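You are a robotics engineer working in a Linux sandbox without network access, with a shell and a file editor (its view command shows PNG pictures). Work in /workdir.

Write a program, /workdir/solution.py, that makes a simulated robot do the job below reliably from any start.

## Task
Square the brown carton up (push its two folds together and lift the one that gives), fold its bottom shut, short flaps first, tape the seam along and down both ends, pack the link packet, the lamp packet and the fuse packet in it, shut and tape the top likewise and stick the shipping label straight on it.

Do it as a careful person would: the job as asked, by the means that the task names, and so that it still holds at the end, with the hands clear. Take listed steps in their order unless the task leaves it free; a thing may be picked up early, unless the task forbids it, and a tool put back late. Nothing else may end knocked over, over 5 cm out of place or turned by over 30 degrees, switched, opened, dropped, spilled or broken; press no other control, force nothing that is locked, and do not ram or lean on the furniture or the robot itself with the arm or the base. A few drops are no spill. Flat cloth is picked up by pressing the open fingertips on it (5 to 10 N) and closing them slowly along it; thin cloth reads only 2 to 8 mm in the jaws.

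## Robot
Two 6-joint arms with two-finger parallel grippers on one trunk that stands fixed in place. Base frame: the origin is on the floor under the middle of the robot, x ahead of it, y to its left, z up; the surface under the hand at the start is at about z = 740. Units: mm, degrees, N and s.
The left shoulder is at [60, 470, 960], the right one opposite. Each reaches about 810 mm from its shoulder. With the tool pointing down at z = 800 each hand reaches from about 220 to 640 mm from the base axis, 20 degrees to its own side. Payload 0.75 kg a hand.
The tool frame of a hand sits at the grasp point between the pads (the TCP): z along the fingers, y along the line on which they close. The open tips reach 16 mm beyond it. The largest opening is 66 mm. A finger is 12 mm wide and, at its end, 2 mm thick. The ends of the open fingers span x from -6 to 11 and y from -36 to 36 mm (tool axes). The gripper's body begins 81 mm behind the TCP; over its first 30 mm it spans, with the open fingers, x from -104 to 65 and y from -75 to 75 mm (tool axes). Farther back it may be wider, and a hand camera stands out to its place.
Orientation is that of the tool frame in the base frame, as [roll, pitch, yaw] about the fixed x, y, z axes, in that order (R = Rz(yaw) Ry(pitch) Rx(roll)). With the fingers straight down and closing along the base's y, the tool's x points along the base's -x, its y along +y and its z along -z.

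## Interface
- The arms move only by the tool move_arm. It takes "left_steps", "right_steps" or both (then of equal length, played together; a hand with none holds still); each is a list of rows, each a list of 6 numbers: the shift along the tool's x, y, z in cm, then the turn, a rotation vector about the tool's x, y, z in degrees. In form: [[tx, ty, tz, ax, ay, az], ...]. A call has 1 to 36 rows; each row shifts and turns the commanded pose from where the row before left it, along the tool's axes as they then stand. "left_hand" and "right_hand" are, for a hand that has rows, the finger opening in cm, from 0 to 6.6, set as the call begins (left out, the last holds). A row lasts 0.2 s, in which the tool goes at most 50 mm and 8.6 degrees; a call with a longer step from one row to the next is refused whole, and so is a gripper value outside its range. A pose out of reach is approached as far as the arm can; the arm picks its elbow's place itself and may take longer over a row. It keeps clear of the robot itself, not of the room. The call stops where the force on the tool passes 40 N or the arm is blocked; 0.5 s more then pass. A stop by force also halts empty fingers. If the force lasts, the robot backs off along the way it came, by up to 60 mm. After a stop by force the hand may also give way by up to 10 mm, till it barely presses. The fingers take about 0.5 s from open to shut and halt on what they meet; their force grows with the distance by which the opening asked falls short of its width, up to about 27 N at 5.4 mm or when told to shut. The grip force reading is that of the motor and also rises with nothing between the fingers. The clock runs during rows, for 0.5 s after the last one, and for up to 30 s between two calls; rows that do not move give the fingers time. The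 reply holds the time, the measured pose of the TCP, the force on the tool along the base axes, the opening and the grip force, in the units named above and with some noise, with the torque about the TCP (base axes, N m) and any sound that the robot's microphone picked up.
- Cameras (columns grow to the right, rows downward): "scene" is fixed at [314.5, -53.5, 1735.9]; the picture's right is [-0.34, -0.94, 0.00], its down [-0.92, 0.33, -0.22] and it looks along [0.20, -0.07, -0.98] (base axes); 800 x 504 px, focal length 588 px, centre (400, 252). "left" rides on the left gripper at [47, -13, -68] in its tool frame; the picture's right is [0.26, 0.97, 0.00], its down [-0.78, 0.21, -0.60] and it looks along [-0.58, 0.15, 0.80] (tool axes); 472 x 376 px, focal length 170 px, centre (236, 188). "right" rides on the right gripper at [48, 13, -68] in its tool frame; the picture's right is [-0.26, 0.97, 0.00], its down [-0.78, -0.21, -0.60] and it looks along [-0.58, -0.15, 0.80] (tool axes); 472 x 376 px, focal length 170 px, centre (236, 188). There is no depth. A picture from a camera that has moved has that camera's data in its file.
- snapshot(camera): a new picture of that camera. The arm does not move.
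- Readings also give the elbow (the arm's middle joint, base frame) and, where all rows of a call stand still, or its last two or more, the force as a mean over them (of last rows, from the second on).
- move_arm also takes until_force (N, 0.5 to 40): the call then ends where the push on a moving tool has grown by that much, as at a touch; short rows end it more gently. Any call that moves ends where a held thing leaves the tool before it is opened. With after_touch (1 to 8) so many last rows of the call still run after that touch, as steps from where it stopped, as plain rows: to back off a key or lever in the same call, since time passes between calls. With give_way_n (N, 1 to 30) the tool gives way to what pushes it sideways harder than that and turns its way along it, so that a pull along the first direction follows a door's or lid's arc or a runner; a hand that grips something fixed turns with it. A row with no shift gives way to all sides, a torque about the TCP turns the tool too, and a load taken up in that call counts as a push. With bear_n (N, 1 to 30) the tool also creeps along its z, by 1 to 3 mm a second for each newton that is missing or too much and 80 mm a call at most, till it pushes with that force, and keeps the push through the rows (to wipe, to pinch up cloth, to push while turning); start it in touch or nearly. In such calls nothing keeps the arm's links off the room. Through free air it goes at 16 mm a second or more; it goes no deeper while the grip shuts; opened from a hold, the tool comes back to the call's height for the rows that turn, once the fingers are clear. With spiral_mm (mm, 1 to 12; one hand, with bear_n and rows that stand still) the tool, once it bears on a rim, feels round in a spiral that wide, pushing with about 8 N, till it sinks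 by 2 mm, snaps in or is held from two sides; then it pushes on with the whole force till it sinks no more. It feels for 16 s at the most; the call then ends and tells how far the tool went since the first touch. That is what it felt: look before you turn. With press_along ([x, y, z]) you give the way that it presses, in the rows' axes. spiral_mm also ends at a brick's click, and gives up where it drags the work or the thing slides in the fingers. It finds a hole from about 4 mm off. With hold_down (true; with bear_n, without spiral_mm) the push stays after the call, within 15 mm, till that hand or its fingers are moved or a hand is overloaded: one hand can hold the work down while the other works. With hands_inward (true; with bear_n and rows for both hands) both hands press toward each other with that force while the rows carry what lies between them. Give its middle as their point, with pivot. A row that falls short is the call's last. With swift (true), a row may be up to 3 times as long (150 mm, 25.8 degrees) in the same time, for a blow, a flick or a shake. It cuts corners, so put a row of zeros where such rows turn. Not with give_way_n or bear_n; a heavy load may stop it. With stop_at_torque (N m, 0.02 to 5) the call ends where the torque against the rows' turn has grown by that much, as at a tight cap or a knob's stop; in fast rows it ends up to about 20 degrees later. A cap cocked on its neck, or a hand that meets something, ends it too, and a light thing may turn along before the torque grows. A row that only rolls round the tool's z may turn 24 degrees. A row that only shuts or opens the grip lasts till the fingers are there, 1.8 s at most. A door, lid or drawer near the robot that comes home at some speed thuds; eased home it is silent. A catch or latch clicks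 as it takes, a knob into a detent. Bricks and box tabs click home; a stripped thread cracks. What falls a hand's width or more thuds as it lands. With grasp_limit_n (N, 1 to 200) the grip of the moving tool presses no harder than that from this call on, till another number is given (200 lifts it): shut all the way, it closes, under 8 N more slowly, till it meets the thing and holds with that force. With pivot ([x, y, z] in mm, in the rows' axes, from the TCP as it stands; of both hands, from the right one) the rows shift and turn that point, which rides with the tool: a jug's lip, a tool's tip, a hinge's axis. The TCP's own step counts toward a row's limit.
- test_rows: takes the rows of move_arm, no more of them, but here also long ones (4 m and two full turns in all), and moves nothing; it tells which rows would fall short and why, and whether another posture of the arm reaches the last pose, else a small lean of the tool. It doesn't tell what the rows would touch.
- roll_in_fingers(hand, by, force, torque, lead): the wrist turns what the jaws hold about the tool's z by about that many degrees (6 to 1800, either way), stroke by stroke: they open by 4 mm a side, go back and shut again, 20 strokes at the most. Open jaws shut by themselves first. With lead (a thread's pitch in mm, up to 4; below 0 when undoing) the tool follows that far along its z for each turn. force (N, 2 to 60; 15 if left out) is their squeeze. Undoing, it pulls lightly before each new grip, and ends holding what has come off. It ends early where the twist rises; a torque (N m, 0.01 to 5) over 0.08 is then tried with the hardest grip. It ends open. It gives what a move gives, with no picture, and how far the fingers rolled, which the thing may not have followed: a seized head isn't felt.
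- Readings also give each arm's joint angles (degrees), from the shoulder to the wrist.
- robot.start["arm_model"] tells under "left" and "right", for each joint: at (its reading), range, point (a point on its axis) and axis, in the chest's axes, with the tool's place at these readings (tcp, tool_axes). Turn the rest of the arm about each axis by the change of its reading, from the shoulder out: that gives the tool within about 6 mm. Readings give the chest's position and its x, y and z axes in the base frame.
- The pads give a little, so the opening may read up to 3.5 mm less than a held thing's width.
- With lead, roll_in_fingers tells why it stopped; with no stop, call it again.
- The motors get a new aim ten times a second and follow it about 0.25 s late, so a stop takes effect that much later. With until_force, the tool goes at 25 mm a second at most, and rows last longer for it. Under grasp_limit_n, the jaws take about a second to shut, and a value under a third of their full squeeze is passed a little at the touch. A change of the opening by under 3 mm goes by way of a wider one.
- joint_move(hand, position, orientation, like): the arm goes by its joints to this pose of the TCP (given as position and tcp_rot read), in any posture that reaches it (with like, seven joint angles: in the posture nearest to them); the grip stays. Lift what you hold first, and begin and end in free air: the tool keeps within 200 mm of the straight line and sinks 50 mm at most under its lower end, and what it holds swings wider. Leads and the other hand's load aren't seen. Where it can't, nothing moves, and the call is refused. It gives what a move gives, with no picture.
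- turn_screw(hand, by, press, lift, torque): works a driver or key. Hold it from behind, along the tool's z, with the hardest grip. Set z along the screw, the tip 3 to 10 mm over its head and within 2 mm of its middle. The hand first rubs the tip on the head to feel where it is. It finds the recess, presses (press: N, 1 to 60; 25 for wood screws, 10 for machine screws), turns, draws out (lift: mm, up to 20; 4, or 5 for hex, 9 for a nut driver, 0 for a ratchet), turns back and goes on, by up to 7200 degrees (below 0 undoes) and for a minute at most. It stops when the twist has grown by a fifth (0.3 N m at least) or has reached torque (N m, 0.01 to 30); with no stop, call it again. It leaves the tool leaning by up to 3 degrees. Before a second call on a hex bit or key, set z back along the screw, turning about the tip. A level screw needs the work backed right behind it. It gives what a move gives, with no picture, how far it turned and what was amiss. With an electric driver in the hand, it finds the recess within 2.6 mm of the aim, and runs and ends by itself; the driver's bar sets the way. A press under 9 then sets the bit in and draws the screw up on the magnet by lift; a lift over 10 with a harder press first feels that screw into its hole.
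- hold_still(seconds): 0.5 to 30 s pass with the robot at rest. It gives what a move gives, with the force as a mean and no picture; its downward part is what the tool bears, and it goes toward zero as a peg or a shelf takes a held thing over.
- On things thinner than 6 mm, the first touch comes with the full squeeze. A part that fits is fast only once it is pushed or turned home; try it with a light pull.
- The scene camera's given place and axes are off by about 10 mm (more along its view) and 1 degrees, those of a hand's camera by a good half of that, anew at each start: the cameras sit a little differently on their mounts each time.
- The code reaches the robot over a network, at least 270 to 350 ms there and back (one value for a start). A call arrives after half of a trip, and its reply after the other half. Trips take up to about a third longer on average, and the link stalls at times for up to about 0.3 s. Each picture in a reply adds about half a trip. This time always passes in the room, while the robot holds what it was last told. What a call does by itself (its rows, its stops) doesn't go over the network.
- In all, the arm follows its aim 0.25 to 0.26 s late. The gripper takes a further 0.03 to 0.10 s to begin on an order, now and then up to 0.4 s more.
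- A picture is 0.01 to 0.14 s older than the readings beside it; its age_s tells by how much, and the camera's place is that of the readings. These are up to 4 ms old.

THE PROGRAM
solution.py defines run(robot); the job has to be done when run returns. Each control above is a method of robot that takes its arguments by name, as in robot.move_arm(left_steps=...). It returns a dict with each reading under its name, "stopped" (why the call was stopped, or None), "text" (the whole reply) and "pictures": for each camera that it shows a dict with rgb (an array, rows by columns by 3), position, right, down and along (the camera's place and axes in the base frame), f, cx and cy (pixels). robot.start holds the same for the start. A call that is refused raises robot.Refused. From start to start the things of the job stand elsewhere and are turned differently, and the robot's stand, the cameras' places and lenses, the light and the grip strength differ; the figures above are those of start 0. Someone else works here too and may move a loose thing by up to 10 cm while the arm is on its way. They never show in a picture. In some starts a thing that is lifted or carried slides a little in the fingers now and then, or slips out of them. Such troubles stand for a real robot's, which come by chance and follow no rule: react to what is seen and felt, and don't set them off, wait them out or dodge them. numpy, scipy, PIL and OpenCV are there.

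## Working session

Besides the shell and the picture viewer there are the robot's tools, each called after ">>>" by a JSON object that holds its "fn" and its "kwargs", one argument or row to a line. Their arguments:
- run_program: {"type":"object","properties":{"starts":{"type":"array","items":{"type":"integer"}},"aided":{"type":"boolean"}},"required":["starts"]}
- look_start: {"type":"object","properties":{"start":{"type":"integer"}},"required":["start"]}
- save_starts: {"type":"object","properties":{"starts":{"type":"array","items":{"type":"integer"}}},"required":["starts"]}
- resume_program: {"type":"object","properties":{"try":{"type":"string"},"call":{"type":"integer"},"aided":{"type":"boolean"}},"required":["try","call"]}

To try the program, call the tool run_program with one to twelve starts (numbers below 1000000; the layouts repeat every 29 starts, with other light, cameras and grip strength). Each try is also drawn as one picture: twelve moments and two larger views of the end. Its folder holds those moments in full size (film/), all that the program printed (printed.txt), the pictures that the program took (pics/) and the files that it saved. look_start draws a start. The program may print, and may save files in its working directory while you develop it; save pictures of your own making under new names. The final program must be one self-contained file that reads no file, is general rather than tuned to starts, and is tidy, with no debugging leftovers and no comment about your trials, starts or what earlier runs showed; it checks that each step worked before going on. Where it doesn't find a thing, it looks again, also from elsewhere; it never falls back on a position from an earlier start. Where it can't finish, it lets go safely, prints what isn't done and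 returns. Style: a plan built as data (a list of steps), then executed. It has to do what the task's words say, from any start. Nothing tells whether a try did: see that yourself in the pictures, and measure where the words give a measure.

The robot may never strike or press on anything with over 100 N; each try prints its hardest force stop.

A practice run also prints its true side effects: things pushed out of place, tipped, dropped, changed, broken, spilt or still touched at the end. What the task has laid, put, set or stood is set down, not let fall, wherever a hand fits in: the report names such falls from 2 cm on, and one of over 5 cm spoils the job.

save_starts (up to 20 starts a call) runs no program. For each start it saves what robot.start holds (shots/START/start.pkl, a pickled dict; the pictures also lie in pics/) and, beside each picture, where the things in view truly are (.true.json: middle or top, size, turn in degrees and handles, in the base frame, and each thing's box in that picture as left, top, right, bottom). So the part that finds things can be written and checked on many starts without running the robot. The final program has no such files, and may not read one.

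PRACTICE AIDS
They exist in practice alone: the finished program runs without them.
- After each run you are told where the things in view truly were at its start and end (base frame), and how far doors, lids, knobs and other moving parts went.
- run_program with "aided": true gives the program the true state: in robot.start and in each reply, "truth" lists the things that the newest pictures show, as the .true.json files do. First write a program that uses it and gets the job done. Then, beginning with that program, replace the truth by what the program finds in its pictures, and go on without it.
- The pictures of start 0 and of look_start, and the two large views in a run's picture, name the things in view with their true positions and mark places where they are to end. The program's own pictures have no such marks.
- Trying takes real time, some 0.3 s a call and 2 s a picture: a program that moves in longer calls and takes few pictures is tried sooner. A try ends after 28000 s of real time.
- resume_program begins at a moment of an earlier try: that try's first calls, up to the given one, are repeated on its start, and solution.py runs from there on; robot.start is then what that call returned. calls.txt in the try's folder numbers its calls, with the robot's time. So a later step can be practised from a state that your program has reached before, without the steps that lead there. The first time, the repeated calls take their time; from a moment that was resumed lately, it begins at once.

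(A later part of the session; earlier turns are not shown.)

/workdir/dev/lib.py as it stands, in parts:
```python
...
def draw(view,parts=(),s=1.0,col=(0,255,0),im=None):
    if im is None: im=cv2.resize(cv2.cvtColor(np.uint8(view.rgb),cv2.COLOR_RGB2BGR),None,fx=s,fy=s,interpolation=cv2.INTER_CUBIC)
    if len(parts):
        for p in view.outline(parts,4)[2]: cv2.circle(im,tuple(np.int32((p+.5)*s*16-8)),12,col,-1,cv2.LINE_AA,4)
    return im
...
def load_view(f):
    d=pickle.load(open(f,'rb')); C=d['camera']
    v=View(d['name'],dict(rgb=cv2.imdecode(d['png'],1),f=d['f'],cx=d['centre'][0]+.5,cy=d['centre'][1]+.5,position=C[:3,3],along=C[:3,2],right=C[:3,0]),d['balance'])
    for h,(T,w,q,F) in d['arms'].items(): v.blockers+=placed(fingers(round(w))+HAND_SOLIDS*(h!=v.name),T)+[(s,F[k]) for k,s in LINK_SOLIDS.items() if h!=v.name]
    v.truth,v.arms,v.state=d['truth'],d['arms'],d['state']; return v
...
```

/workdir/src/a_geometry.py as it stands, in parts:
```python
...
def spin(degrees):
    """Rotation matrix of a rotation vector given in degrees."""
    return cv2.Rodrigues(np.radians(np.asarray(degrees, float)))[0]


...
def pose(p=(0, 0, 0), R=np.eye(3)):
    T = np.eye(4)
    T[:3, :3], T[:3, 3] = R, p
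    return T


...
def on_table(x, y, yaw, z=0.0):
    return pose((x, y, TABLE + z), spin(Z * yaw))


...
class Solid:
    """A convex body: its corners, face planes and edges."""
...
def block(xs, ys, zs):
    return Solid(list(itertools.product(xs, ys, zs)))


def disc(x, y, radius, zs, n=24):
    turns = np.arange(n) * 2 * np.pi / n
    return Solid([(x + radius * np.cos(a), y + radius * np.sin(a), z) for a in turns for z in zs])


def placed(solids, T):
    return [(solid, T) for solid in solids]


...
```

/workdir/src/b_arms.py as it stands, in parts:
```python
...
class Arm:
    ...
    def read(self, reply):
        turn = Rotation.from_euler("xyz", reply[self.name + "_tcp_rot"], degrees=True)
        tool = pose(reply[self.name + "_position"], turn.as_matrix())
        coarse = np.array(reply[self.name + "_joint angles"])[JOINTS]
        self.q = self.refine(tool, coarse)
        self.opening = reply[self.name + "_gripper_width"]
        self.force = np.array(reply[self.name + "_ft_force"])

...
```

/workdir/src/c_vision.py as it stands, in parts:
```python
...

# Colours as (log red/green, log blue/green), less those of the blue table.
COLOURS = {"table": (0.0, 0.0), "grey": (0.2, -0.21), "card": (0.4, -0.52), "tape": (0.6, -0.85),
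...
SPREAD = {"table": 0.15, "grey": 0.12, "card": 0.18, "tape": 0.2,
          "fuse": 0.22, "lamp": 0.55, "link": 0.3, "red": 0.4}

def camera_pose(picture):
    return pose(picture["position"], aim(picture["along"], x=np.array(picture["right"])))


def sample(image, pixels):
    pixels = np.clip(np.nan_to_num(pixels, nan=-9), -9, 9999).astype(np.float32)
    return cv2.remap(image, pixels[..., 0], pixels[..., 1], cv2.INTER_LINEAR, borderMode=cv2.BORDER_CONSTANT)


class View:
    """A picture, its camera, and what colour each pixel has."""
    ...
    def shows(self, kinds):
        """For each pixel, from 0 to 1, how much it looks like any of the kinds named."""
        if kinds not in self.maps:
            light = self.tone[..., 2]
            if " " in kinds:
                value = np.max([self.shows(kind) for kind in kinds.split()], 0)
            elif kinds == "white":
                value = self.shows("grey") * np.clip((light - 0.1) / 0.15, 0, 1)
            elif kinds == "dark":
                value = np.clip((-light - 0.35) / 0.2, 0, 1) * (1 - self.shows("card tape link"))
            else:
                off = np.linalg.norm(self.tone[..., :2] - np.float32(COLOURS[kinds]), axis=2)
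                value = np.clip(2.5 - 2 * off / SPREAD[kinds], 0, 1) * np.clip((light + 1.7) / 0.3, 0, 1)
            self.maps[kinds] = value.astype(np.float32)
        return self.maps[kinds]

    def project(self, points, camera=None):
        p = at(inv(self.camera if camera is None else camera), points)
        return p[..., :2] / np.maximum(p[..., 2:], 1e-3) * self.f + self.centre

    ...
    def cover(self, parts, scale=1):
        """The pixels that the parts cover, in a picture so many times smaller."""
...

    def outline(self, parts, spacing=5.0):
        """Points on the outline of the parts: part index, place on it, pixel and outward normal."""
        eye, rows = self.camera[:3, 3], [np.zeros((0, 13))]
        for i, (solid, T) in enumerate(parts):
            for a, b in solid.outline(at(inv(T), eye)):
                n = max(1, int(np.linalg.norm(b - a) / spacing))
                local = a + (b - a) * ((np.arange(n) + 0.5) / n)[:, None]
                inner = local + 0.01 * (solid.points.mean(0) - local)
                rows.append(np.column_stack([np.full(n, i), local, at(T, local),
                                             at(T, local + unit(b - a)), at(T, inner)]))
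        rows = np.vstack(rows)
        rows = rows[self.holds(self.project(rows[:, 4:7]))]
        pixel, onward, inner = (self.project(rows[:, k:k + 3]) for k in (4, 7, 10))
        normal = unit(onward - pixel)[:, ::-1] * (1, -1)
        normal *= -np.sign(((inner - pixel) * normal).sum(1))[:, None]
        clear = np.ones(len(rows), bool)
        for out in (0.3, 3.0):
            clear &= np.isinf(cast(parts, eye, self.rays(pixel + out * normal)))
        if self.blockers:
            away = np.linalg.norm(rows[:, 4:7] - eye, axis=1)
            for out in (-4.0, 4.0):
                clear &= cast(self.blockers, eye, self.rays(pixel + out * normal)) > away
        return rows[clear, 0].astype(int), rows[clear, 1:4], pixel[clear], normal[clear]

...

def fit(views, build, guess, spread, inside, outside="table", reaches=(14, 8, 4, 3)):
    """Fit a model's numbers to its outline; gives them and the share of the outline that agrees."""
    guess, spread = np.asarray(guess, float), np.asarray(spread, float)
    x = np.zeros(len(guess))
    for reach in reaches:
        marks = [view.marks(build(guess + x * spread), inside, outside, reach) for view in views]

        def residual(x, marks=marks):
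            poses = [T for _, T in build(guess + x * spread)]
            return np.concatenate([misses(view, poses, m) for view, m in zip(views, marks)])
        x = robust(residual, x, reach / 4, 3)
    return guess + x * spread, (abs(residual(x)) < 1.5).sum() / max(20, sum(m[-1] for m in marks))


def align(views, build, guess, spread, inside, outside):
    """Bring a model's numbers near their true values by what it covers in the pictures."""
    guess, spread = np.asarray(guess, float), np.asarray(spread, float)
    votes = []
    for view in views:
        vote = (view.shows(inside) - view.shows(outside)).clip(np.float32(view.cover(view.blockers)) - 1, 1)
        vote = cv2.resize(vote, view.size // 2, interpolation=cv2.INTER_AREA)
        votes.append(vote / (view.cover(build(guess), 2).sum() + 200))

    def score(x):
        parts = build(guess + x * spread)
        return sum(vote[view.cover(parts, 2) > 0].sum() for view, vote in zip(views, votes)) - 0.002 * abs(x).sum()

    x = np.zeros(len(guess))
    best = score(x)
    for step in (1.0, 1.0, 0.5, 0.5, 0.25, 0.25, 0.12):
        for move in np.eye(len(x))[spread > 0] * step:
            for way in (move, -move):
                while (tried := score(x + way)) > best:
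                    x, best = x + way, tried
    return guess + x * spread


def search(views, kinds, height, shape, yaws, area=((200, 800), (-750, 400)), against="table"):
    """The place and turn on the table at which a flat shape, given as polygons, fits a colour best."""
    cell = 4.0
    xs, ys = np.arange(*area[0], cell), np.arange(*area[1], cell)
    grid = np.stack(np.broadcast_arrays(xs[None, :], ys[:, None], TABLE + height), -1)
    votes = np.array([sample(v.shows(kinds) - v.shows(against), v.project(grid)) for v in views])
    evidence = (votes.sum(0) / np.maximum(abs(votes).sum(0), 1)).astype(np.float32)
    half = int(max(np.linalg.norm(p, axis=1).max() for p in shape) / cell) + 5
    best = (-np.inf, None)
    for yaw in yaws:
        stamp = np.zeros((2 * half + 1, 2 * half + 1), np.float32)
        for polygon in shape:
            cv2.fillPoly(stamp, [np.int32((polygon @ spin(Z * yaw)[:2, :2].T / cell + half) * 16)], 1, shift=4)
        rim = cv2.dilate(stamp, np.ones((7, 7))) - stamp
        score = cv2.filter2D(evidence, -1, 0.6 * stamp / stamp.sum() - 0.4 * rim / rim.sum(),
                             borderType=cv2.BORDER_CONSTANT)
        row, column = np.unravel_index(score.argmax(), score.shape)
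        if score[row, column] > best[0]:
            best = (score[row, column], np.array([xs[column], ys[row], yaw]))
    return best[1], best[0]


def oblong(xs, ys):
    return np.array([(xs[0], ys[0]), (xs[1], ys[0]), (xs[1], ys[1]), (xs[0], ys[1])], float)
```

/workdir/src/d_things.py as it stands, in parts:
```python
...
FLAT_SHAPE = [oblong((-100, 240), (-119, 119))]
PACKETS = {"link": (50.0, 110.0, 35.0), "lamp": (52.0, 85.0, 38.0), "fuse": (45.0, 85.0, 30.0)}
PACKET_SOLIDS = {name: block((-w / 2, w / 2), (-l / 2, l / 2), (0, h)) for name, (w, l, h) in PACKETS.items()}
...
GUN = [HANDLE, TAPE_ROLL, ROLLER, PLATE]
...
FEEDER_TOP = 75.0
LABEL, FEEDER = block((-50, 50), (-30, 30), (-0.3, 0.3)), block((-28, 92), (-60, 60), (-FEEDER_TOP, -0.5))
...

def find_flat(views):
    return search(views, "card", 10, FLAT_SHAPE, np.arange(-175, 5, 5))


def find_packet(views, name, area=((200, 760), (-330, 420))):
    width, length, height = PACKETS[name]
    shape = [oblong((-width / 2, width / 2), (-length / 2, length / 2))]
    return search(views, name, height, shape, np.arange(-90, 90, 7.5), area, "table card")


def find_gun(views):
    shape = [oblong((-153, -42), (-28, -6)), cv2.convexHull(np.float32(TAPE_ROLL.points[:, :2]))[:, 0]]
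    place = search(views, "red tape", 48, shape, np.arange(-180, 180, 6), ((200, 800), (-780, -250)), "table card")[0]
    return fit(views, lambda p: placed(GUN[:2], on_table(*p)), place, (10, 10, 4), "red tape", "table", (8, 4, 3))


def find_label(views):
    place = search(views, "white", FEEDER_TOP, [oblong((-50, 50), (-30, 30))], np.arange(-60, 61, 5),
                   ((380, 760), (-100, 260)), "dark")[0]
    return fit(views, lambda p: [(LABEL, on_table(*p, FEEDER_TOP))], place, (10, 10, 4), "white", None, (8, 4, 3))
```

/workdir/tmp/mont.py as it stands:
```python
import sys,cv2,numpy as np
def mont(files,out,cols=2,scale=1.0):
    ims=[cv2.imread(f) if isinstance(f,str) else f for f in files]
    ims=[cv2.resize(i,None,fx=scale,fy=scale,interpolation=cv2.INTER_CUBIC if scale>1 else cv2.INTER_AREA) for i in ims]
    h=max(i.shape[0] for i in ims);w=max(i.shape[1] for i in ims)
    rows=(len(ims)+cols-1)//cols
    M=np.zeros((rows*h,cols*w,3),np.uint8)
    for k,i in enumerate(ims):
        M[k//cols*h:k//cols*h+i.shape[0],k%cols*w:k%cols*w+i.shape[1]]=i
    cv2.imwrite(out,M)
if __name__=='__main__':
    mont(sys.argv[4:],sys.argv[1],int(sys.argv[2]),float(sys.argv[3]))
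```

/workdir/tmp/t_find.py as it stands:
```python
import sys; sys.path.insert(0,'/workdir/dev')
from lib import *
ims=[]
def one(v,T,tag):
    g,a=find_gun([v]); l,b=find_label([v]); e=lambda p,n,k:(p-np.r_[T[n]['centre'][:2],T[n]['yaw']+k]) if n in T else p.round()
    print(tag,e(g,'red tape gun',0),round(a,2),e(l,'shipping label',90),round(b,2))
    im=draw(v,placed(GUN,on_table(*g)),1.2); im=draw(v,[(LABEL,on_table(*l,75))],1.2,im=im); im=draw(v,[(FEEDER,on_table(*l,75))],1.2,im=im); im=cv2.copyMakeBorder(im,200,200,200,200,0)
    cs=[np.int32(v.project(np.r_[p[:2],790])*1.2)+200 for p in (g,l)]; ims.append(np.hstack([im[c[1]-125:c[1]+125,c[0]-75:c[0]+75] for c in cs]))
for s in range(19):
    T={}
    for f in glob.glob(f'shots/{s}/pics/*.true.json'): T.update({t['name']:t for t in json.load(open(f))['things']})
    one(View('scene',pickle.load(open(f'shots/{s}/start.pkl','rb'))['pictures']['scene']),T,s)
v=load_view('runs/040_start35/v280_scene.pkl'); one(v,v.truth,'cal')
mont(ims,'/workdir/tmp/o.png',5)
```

```bash
cd /workdir; python - <<'E'
import sys; sys.path.insert(0,'/workdir/dev')
from lib import *
np.set_printoptions(precision=2)
for s in (0,1,5,6,16,9):
    v=View('scene',pickle.load(open(f'shots/{s}/start.pkl','rb'))['pictures']['scene'])
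    t=[t for t in json.load(open(glob.glob(f'shots/{s}/pics/*scene.true.json')[0]))['things'] if t['name']=='shipping label'][0]; l,tp,r,b=[int(x) for x in t['box']]
    c=v.tone[(3*tp+b)//4:(tp+3*b)//4,(3*l+r)//4:(l+3*r)//4].reshape(-1,3); print(s,np.median(c,0),np.percentile(c[:,2],[20,90]),np.percentile(v.tone[tp:b,l:r,2],[10,25]))
V=[load_view(f'runs/{f}.pkl') for f in ('031_start35/v168_right','039_start35/v228_right','040_start35/v280_scene','017_start35/v073_scene')]
Ts=[on_table(*v.truth['red tape gun']['centre'][:2],v.truth['red tape gun']['yaw']) if 'red tape gun' in v.truth else None for v in V]; print([T is None for T in Ts]); Ts[1]=Ts[2]; Ts[3]=Ts[0]=on_table(464,-506,10)
def B(p,T): return placed([disc(p[0],p[1],p[2],p[3:5]),block(p[5:7],p[7:9],p[9:11])],T)
p=np.array([40,7,53,5,53,-153,-42,-28,-6,14,44.])
sc=lambda p:sum((2*v.shows('red tape')-1)[(v.cover(B(p,T))>0)&(v.cover(v.blockers)==0)].sum() for v,T in zip(V,Ts))
best=sc(p)
for st_ in (2,2,1,1,1,.5,.5):
  for e in np.vstack([np.eye(11),-np.eye(11)]):
    while (t:=sc(p+st_*e))>best: p=p+st_*e; best=t
print(p)
ims=[draw(v,B(p,T)+placed(GUN[2:],T@pose(-3*X)),1.1) for v,T in zip(V[:2],Ts)]
for f in ('030_start35/v171_right','033_start35/v174_right','033_start35/v176_right','039_start35/v217_right'):
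    v=load_view(f'runs/{f}.pkl'); t=v.truth['red tape gun']; W=v.arms['right'][0]; I=inv(W); c=at(I,t['centre']); d=c-at(I,t['handles'][0]); sw=np.degrees(np.arctan2(d[0],d[2])); print(c,d,sw)
    G=W@pose(c,spin(Y*sw)@np.column_stack([Z,Y,-X]))@pose(-29*Z); ims.append(draw(v,B(p,G)+placed(GUN[2:],G@pose(-3*X)),1.1))
mont(ims,'tmp/o.png',3)
E
```

```text
0 [ 0.19 -0.21  0.4 ] [0.1  0.45] [-0.88 -0.79]
1 [ 0.2  -0.21  0.48] [0.27 0.52] [-1.02 -0.78]
5 [ 0.2  -0.21  0.52] [0.34 0.54] [-1.23 -1.02]
6 [ 0.2  -0.21  0.54] [0.38 0.59] [-1.05 -0.74]
16 [ 0.2  -0.21 -1.06] [-1.13  0.5 ] [-1.16 -1.11]
9 [ 0.2  -0.21  0.54] [0.27 0.56] [-1.04 -0.75]
[True, False, False, False]
[  36.5    4.    49.    18.    44.5 -152.   -36.   -26.    -8.    31.5   46.5]
[-3.9  20.25 97.71] [-6.17 16.38 93.38] -3.777340994429781
[ 0.67 20.47 98.81] [-0.81 17.37 94.  ] -0.49673304179491556
[ 1.59 19.81 97.87] [-1.33 17.08 92.8 ] -0.8193594785832437
[  0.25  12.04 100.88] [-2.49  8.99 94.15] -1.514791049614919
```

View /workdir/tmp/o.png

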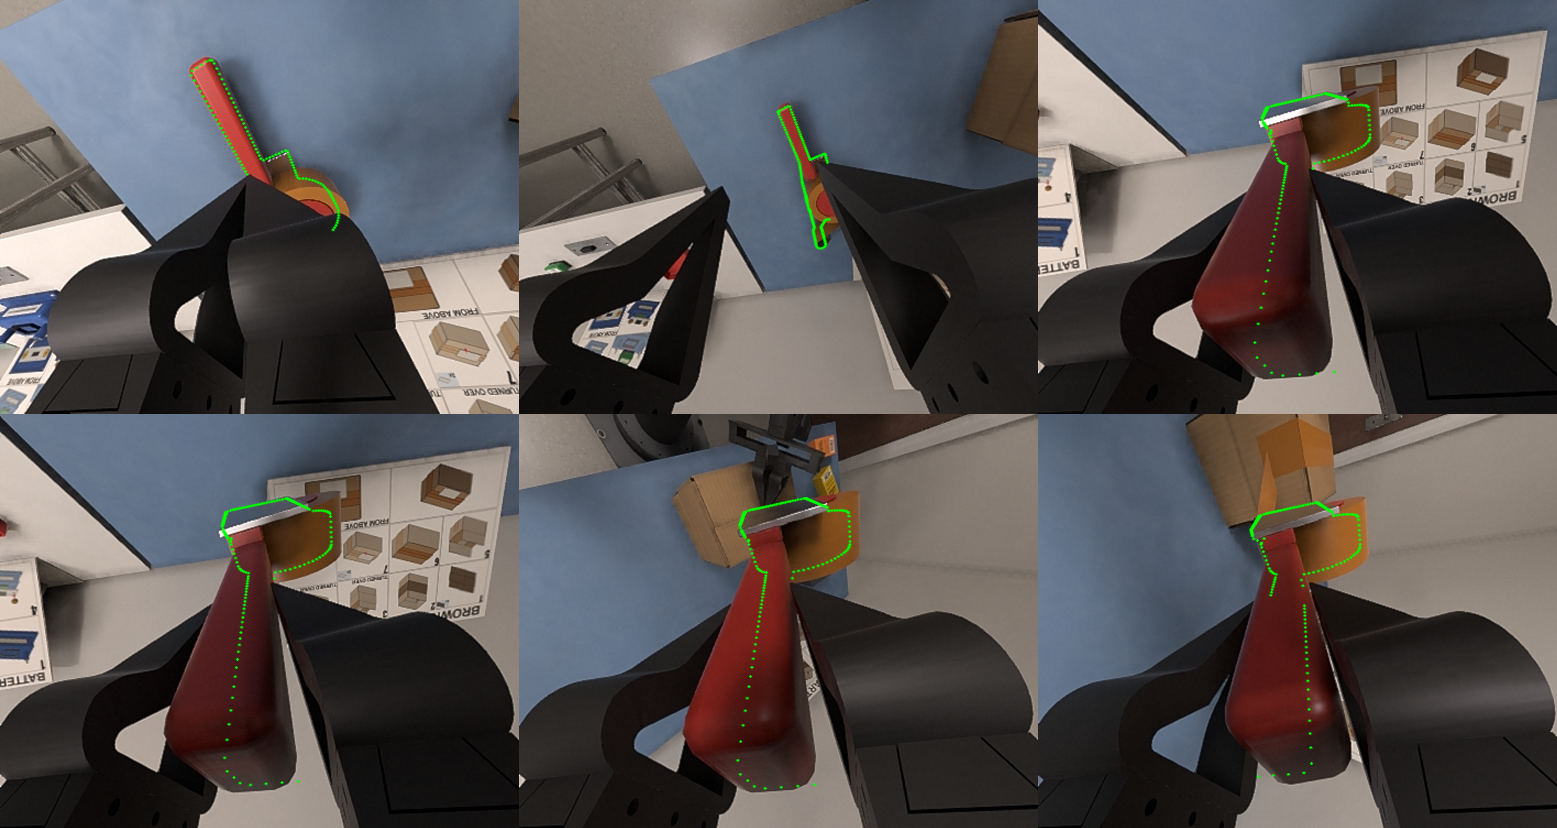

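```bash
cd /workdir; python - <<'E'
import sys; sys.path.insert(0,'/workdir/dev')
from lib import *
V=[load_view(f'runs/{f}.pkl') for f in ('031_start35/v168_right','033_start35/v174_right','033_start35/v176_right','039_start35/v217_right','039_start35/v227_scene','040_start35/v319_scene','040_start35/v302_left','040_start35/v314_left','040_start35/v289_left')]
W=[View(n,p) for s in range(19) for n,p in pickle.load(open(f'shots/{s}/start.pkl','rb'))['pictures'].items()]
ims=[]
for S in (V,W):
    H=np.zeros((700,700)); C=np.zeros((700,700,3))
    P=lambda c:np.int32(np.stack([(c[...,0]+.3)*250,(.8-c[...,1])*200],-1))
    for v in S:
        g=cv2.morphologyEx(v.tone[...,:2].copy(),cv2.MORPH_GRADIENT,np.ones((3,3))).max(2); m=(v.tone[...,2]>-1.4)&(g<.15)
        p=P(v.tone[m]).clip(0,699); np.add.at(H,(p[:,1],p[:,0]),1); np.add.at(C,(p[:,1],p[:,0]),v.rgb[m]/v.rgb[m].max(1,keepdims=True).clip(1))
    H=cv2.blur(H,(3,3)); C=cv2.blur(C,(3,3)); im=np.uint8(C[...,::-1]/(H[...,None]+1e-6)*np.clip(np.log1p(H*9)[...,None]*45,0,255)).copy()
    for k,c in COLOURS.items(): p=P(np.array(c)); cv2.ellipse(im,tuple(p),(int(SPREAD[k]*250),int(SPREAD[k]*200)),0,0,360,(0,255,0)); cv2.putText(im,k,tuple(p),0,.4,(255,255,0))
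    for x in np.arange(0,2.6,.5):
        for y in np.arange(-2.5,.6,.5): cv2.putText(im,f'.{x:g},{y:g}',tuple(P(np.array([x,y]))),0,.3,(150,150,150))
    ims.append(im)
mont(ims,'tmp/o.png',2)
E
```

```text
(no output)
```

View /workdir/tmp/o.png

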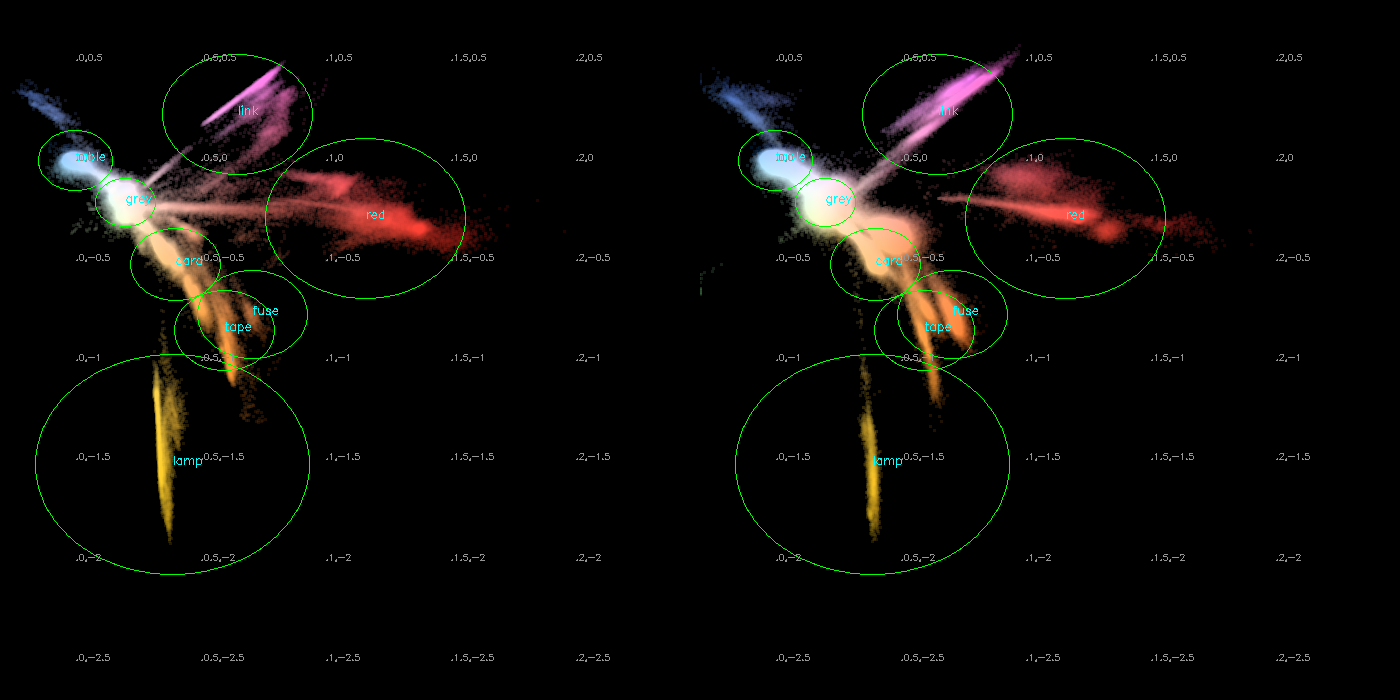

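```bash
cd /workdir; python - <<'E'
s=open('src/c_vision.py').read()
old=s[s.index('# Colours as'):s.index('\n\ndef camera_pose')]
s=s.replace(old,'''# Colours as (log red/green, log blue/green), less those of the blue table: pale end, deep end, spread.
COLOURS = {"table": ((0.0, 0.0), (-0.01, 0.01), 0.15), "grey": ((0.2, -0.21), (0.21, -0.22), 0.12),
           "card": ((0.38, -0.49), (0.43, -0.57), 0.145), "tape": ((0.52, -0.78), (0.66, -1.25), 0.125),
           "fuse": ((0.65, -0.7), (0.77, -0.9), 0.13), "lamp": ((0.35, -1.0), (0.39, -2.0), 0.17),
           "link": ((0.58, 0.13), (0.9, 0.45), 0.22), "red": ((0.85, -0.22), (1.7, -0.42), 0.22)}
''')
s=s.replace('''                off = np.linalg.norm(self.tone[..., :2] - np.float32(COLOURS[kinds]), axis=2)
                value = np.clip(2.5 - 2 * off / SPREAD[kinds], 0, 1) * np.clip((light + 1.7) / 0.3, 0, 1)
''','''                pale, deep, spread = map(np.float32, COLOURS[kinds])
                colour, run = self.tone[..., :2] - pale, deep - pale
                off = np.linalg.norm(colour - np.clip(colour @ run / (run @ run), 0, 1)[..., None] * run, axis=2)
                value = np.clip(2.5 - 2 * off / spread, 0, 1) * np.clip((light + 1.7) / 0.3, 0, 1)
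''')
old=s[s.index('def search('):s.index('def oblong')]
s=s.replace(old,'''def search(views, kinds, height, shape, yaws, area, against="table"):
    """Places and turns on the table at which a flat shape, given as polygons, fits a colour: the best first."""
    cell = 4.0
    xs, ys = np.arange(*area[0], cell), np.arange(*area[1], cell)
    grid = np.stack(np.broadcast_arrays(xs[None, :], ys[:, None], TABLE + height), -1)
    votes = np.array([sample(view.votes(kinds, against), view.project(grid)) for view in views])
    evidence = (votes.sum(0) / np.maximum(abs(votes).sum(0), 1)).astype(np.float32)
    half = int(max(np.linalg.norm(p, axis=1).max() for p in shape) / cell) + 5
    scores = []
    for yaw in yaws:
        stamp = np.zeros((2 * half + 1, 2 * half + 1), np.float32)
        for polygon in shape:
            cv2.fillPoly(stamp, [np.int32((polygon @ spin(Z * yaw)[:2, :2].T / cell + half) * 16)], 1, shift=4)
        rim = cv2.dilate(stamp, np.ones((7, 7))) - stamp
        scores.append(cv2.filter2D(evidence, -1, 0.6 * stamp / stamp.sum() - 0.4 * rim / rim.sum(),
                                   borderType=cv2.BORDER_CONSTANT))
    scores, found = np.array(scores), []
    for _ in range(3):
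        turn, row, column = np.unravel_index(scores.argmax(), scores.shape)
        found.append(np.array([xs[column], ys[row], yaws[turn]]))
        scores[:, np.linalg.norm(grid - grid[row, column], axis=2) < 70] = -1
    return found


''')
s=s.replace('''    def outline(self, parts, spacing''','''    def votes(self, kinds, against):
        """For each pixel, from -1 to 1, how it speaks for the kinds; 0 where an arm is in the way."""
        if "free" not in self.maps:
            self.maps["free"] = 1 - np.float32(self.cover(self.blockers))
        return (self.shows(kinds) - (self.shows(against) if against else 1 - self.shows(kinds))) * self.maps["free"]

    def outline(self, parts, spacing''')
s=s.replace('''    votes = []
    for view in views:
        vote = (view.shows(inside) - view.shows(outside)).clip(np.float32(view.cover(view.blockers)) - 1, 1)
        vote = cv2.resize(vote, view.size // 2, interpolation=cv2.INTER_AREA)
        votes.append(vote / (view.cover(build(guess), 2).sum() + 200))
''','''    votes = [cv2.resize(view.votes(inside, outside), view.size // 2, interpolation=cv2.INTER_AREA)
             / (view.cover(build(guess), 2).sum() + 200.0) for view in views]
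''')
s=s.replace('''    """Fit a model's numbers to its outline; gives them and the share of the outline that agrees."""''','''    """Fit a model's numbers to its outline; gives the share of the outline that agrees, and them."""''')
s=s.replace("return guess + x * spread, (abs(residual(x)) < 1.5).sum() / max(20, sum(m[-1] for m in marks))","return (abs(residual(x)) < 1.5).sum() / max(40, sum(m[-1] for m in marks)), guess + x * spread")
s=s.replace("reaches=(14, 8, 4, 3)","reaches=(8, 5, 3)")
s=s.replace('''def align(''','''def best_fit(views, build, guesses, *how):
    return max((fit(views, build, guess, *how) for guess in guesses), key=lambda found: found[0])


def align(''')
open('src/c_vision.py','w').write(s)
s=open('src/d_things.py').read()
s=s[:s.index('def find_flat')]+'''def find_flat(views):
    return search(views, "card", 10, FLAT_SHAPE, np.arange(-180, 180, 5), ((200, 800), (-600, 300)))[0]


def find_packet(views, name):
    """How well a packet is seen, and where. The same goes for the next two."""
    width, length, height = PACKETS[name]
    shape = [oblong((-width / 2, width / 2), (-length / 2, length / 2))]
    guesses = search(views, name, height, shape, np.arange(-90, 90, 7.5), ((180, 760), (-420, 420)), "table card")
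    return best_fit(views, lambda p: [(PACKET_SOLIDS[name], on_table(*p))], guesses[:2], (10, 10, 6), name)


def find_gun(views):
    shape = [cv2.convexHull(np.float32(solid.points[:, :2]))[:, 0] for solid in GUN[:2]]
    guesses = search(views, "red tape", 48, shape, np.arange(-180, 180, 6), ((200, 800), (-780, -250)), "table card")
    return best_fit(views, lambda p: placed(GUN[:2], on_table(*p)), guesses[:2], (10, 10, 4), "red tape", None)


def find_label(views):
    guesses = search(views, "white", FEEDER_TOP, [oblong((-50, 50), (-30, 30))], np.arange(-60, 61, 5),
                     ((380, 760), (-100, 260)), "dark")
    return best_fit(views, lambda p: [(LABEL, on_table(*p, FEEDER_TOP))], guesses, (10, 10, 4), "white", None)


'''
open('src/d_things.py','w').write(s)
E
sed -i 's/g,a=find_gun(\[v\]); l,b=/a,g=find_gun([v]); b,l=/' tmp/t_find.py; python tmp/t_find.py | awk -F']' '{printf "%s;", $3}'; echo
cat > tmp/t_gun.py <<'E'
import sys; sys.path.insert(0,'/workdir/dev')
from lib import *
V=[load_view(f'runs/{f}.pkl') for f in ('031_start35/v168_right','039_start35/v228_right','040_start35/v280_scene','017_start35/v073_scene','033_start35/v174_right','033_start35/v176_right')]
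t=V[2].truth['red tape gun']; Ts=[on_table(464,-506,10)]+[on_table(*t['centre'][:2],t['yaw'])]*2+[on_table(464,-506,10)]
for v in V[4:]:
    t=v.truth['red tape gun']; W=v.arms['right'][0]; I=inv(W); c=at(I,t['centre']); d=c-at(I,t['handles'][0]); sw=np.degrees(np.arctan2(d[0],d[2]))
    Ts.append(W@pose(c,spin(Y*sw)@np.column_stack([Z,Y,-X]))@pose(-29*Z))
def B(p,T): return placed([disc(p[0],p[1],p[2],p[3:5]),block(p[5:7],p[7:9],p[9:11])],T)
p=np.array([40,7,53,5,53,-153,-32,-28,-6,14,44.])
vo=[v.votes('red tape',None) for v in V]
sc=lambda p:sum(o[v.cover(B(p,T))>0].sum()*w for v,o,T,w in zip(V,vo,Ts,(1,1,1,1,.3,.3)))
best=sc(p)
for st_ in (2,2,1,1,1,.5,.5):
  for e in np.vstack([np.eye(11),-np.eye(11)]):
    while (t:=sc(p+st_*e))>best: p=p+st_*e; best=t
print(p)
mont([draw(v,B(p,T)+placed(GUN[2:],T@pose([-3,0,3])),1.1) for v,T in list(zip(V,Ts))[:1]+list(zip(V,Ts))[4:]],'tmp/o.png',3)
E
python tmp/t_gun.py
```

```text
 1.0; 0.62; 1.0; 1.0; 1.0; 0.58; 0.59; 0.97; 0.82; 0.86; 1.0; 1.0; 1.0; 1.0; 1.0; 0.88; 0.64; 1.0; 1.0; 1.0;
[  35.     7.    49.    21.    52.5 -146.   -26.   -28.   -12.    12.    38.5]
```

View /workdir/tmp/o.png

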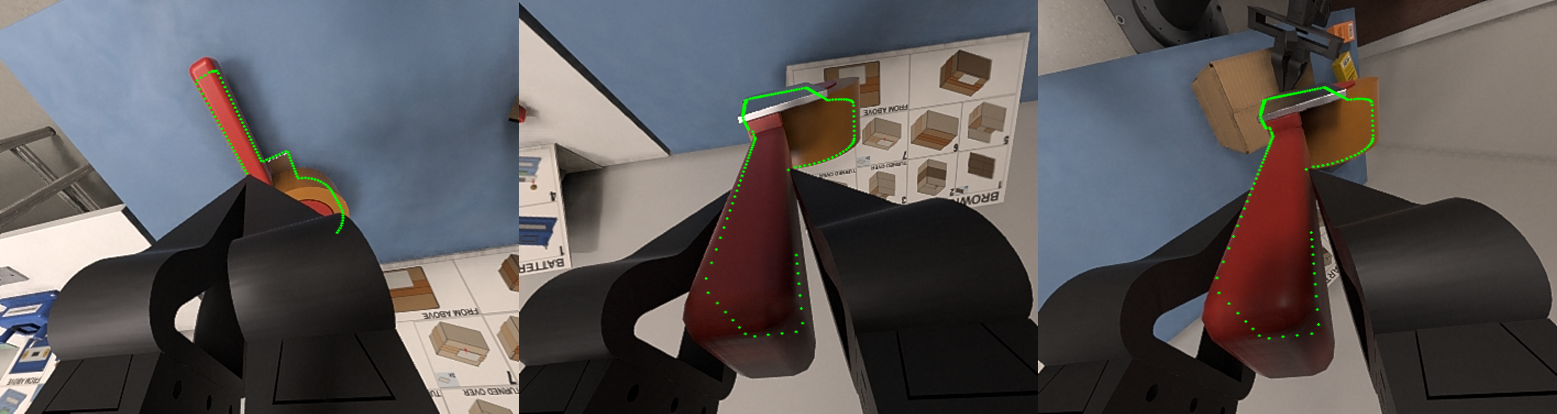

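```bash
cd /workdir; cat > tmp/t_gun.py <<'E'
import sys; sys.path.insert(0,'/workdir/dev')
from lib import *
H=Solid([(u,-17+a*v,29+b*w) for u in (-152,-27) for a in (1,-1) for b in (1,-1) for v,w in ((11,12),(8,15))])
for R,u in ((54,38),(57,37)):
  G2=[H,disc(u,6,R,(5,53))]; print(R,u)
  for f in ('031_start35/v168_right','039_start35/v228_right','040_start35/v280_scene','017_start35/v073_scene'):
    v=load_view(f'runs/{f}.pkl'); t=v.truth.get('red tape gun',{'centre':[464,-506],'yaw':10}); p=np.r_[t['centre'][:2],t['yaw']]
    sh,q=fit([v],lambda p:placed(G2,on_table(*p)),p+[4,-3,2],(10,10,4),'red tape',None); print(q-p,round(sh,2),end=' ')
  print()
  for f in ('029_start35/v168','029_start35/v170','030_start35/v171','030_start35/v173','030_start35/v182','033_start35/v174','033_start35/v176','033_start35/v203','034_start35/v217','039_start35/v217'):
    v=load_view(f'runs/{f}_right.pkl'); t=v.truth['red tape gun']; W=v.arms['right'][0]; I=inv(W); c=at(I,t['centre']); d=c-at(I,t['handles'][0]); sw=np.degrees(np.arctan2(d[0],d[2]))
    G=lambda p:pose([p[0],0,p[1]],spin([p[3],p[2],0])@np.column_stack([Z,Y,-X]))@pose([98,17,-29])
    sh,q=fit([v],lambda p:placed(G2,W@G(p)),[2,0,0,0],(4,6,4,2),'red tape',None,(18,12,8,5,4)); print(f[:3],c,round(sw,1),q,at(G(q),[0,0,29])-c,round(sh,2))
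v=View('scene',pickle.load(open(f'shots/6/start.pkl','rb'))['pictures']['scene']); print(search([v], "white", FEEDER_TOP, [oblong((-50, 50), (-30, 30))], np.arange(-60, 61, 5),((380, 760), (-100, 260)), "dark"))
E
python tmp/t_gun.py
```

```text
54 38
[-2.9 -5.8  0.3] 0.49 [0.9 2.4 1.2] 0.82 [-2.6  1.6  1.3] 0.76 [-0.9 -0.4  0.9] 0.7 
029 [ 1.1 20.9 98.3] 0.4 [ 3.8  0.2 -2.  -0.3] [-0.7 -3.4 -0.2] 0.49
029 [ 2.3 19.7 99. ] 0.2 [ 4.1  0.6 -0.5 -1.8] [ 1.   0.3 -1. ] 0.54
030 [-3.9 20.2 97.7] -3.8 [ 4.9  0.1 -5.7 -0.3] [-1.  -2.7 -0.2] 0.54
030 [-1.7 19.7 97.9] -2.6 [ 4.9  0.4 -3.1 -1.9] [ 1.3  0.5 -0.2] 0.47
030 [-0.9 24.6 97.5] -3.0 [ 5.1 -0.4 -6.3 -3. ] [-4.8 -2.5 -1.5] 0.29
033 [ 0.7 20.5 98.8] -0.5 [ 4.6 -0.1 -2.9 -0.1] [-1.1 -3.2 -1.1] 0.45
033 [ 1.6 19.8 97.9] -0.8 [ 4.3  0.4 -1.  -1.8] [ 1.   0.3 -0. ] 0.5
033 [  2.5  17.1 100.5] -0.2 [ 2.9  2.3 -0.1 -1. ] [ 0.2  1.6 -0.5] 0.49
034 [ 3.8 16.9 99.6] 0.6 [ 2.5  1.4  0.8 -0.8] [ 0.   1.4 -0.4] 0.49
039 [  0.3  12.  100.9] -1.5 [ 1.5  4.5 -1.5  1.6] [-1.3  2.1  2. ] 0.46
57 37
[ 0.7 -3.5  1.1] 0.36 [5.6 5.1 2.1] 0.73 [-2.4  4.1  2.6] 0.7 [-1.2 -0.4  0.9] 0.65 
029 [ 1.1 20.9 98.3] 0.4 [ 4.2 -0.1 -2.   0.9] [-0.3 -5.5 -0.1] 0.44
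029 [ 2.3 19.7 99. ] 0.2 [ 4.3  0.3 -0.5 -0.4] [ 1.1 -2.1 -0.9] 0.6
030 [-3.9 20.2 97.7] -3.8 [ 5.5 -0.3 -6.1  1. ] [-1.  -5.  -0.3] 0.45
030 [-1.7 19.7 97.9] -2.6 [ 5.5  0.  -3.3 -0.5] [ 1.5 -2.  -0.2] 0.58
030 [-0.9 24.6 97.5] -3.0 [ 6.1 -0.4 -5.2 -1.9] [-1.9 -4.4 -0.8] 0.47
033 [ 0.7 20.5 98.8] -0.5 [ 4.9 -0.4 -3.2  1.2] [-1.2 -5.4 -1. ] 0.42
033 [ 1.6 19.8 97.9] -0.8 [ 5.   0.1 -1.3 -0.4] [ 1.3 -2.1  0.1] 0.6
033 [  2.5  17.1 100.5] -0.2 [ 3.9  1.9 -0.4  0.5] [ 0.8 -0.9 -0.4] 0.57
034 [ 3.8 16.9 99.6] 0.6 [3.4 1.9 0.6 0.5] [ 0.6 -0.8  0.4] 0.58
039 [  0.3  12.  100.9] -1.5 [ 2.6  3.8 -1.5  3.1] [-0.2 -0.4  1.6] 0.51
[array([696., -52., -15.]), array([584.,  92.,   0.]), array([468., 164.,   5.])]
```

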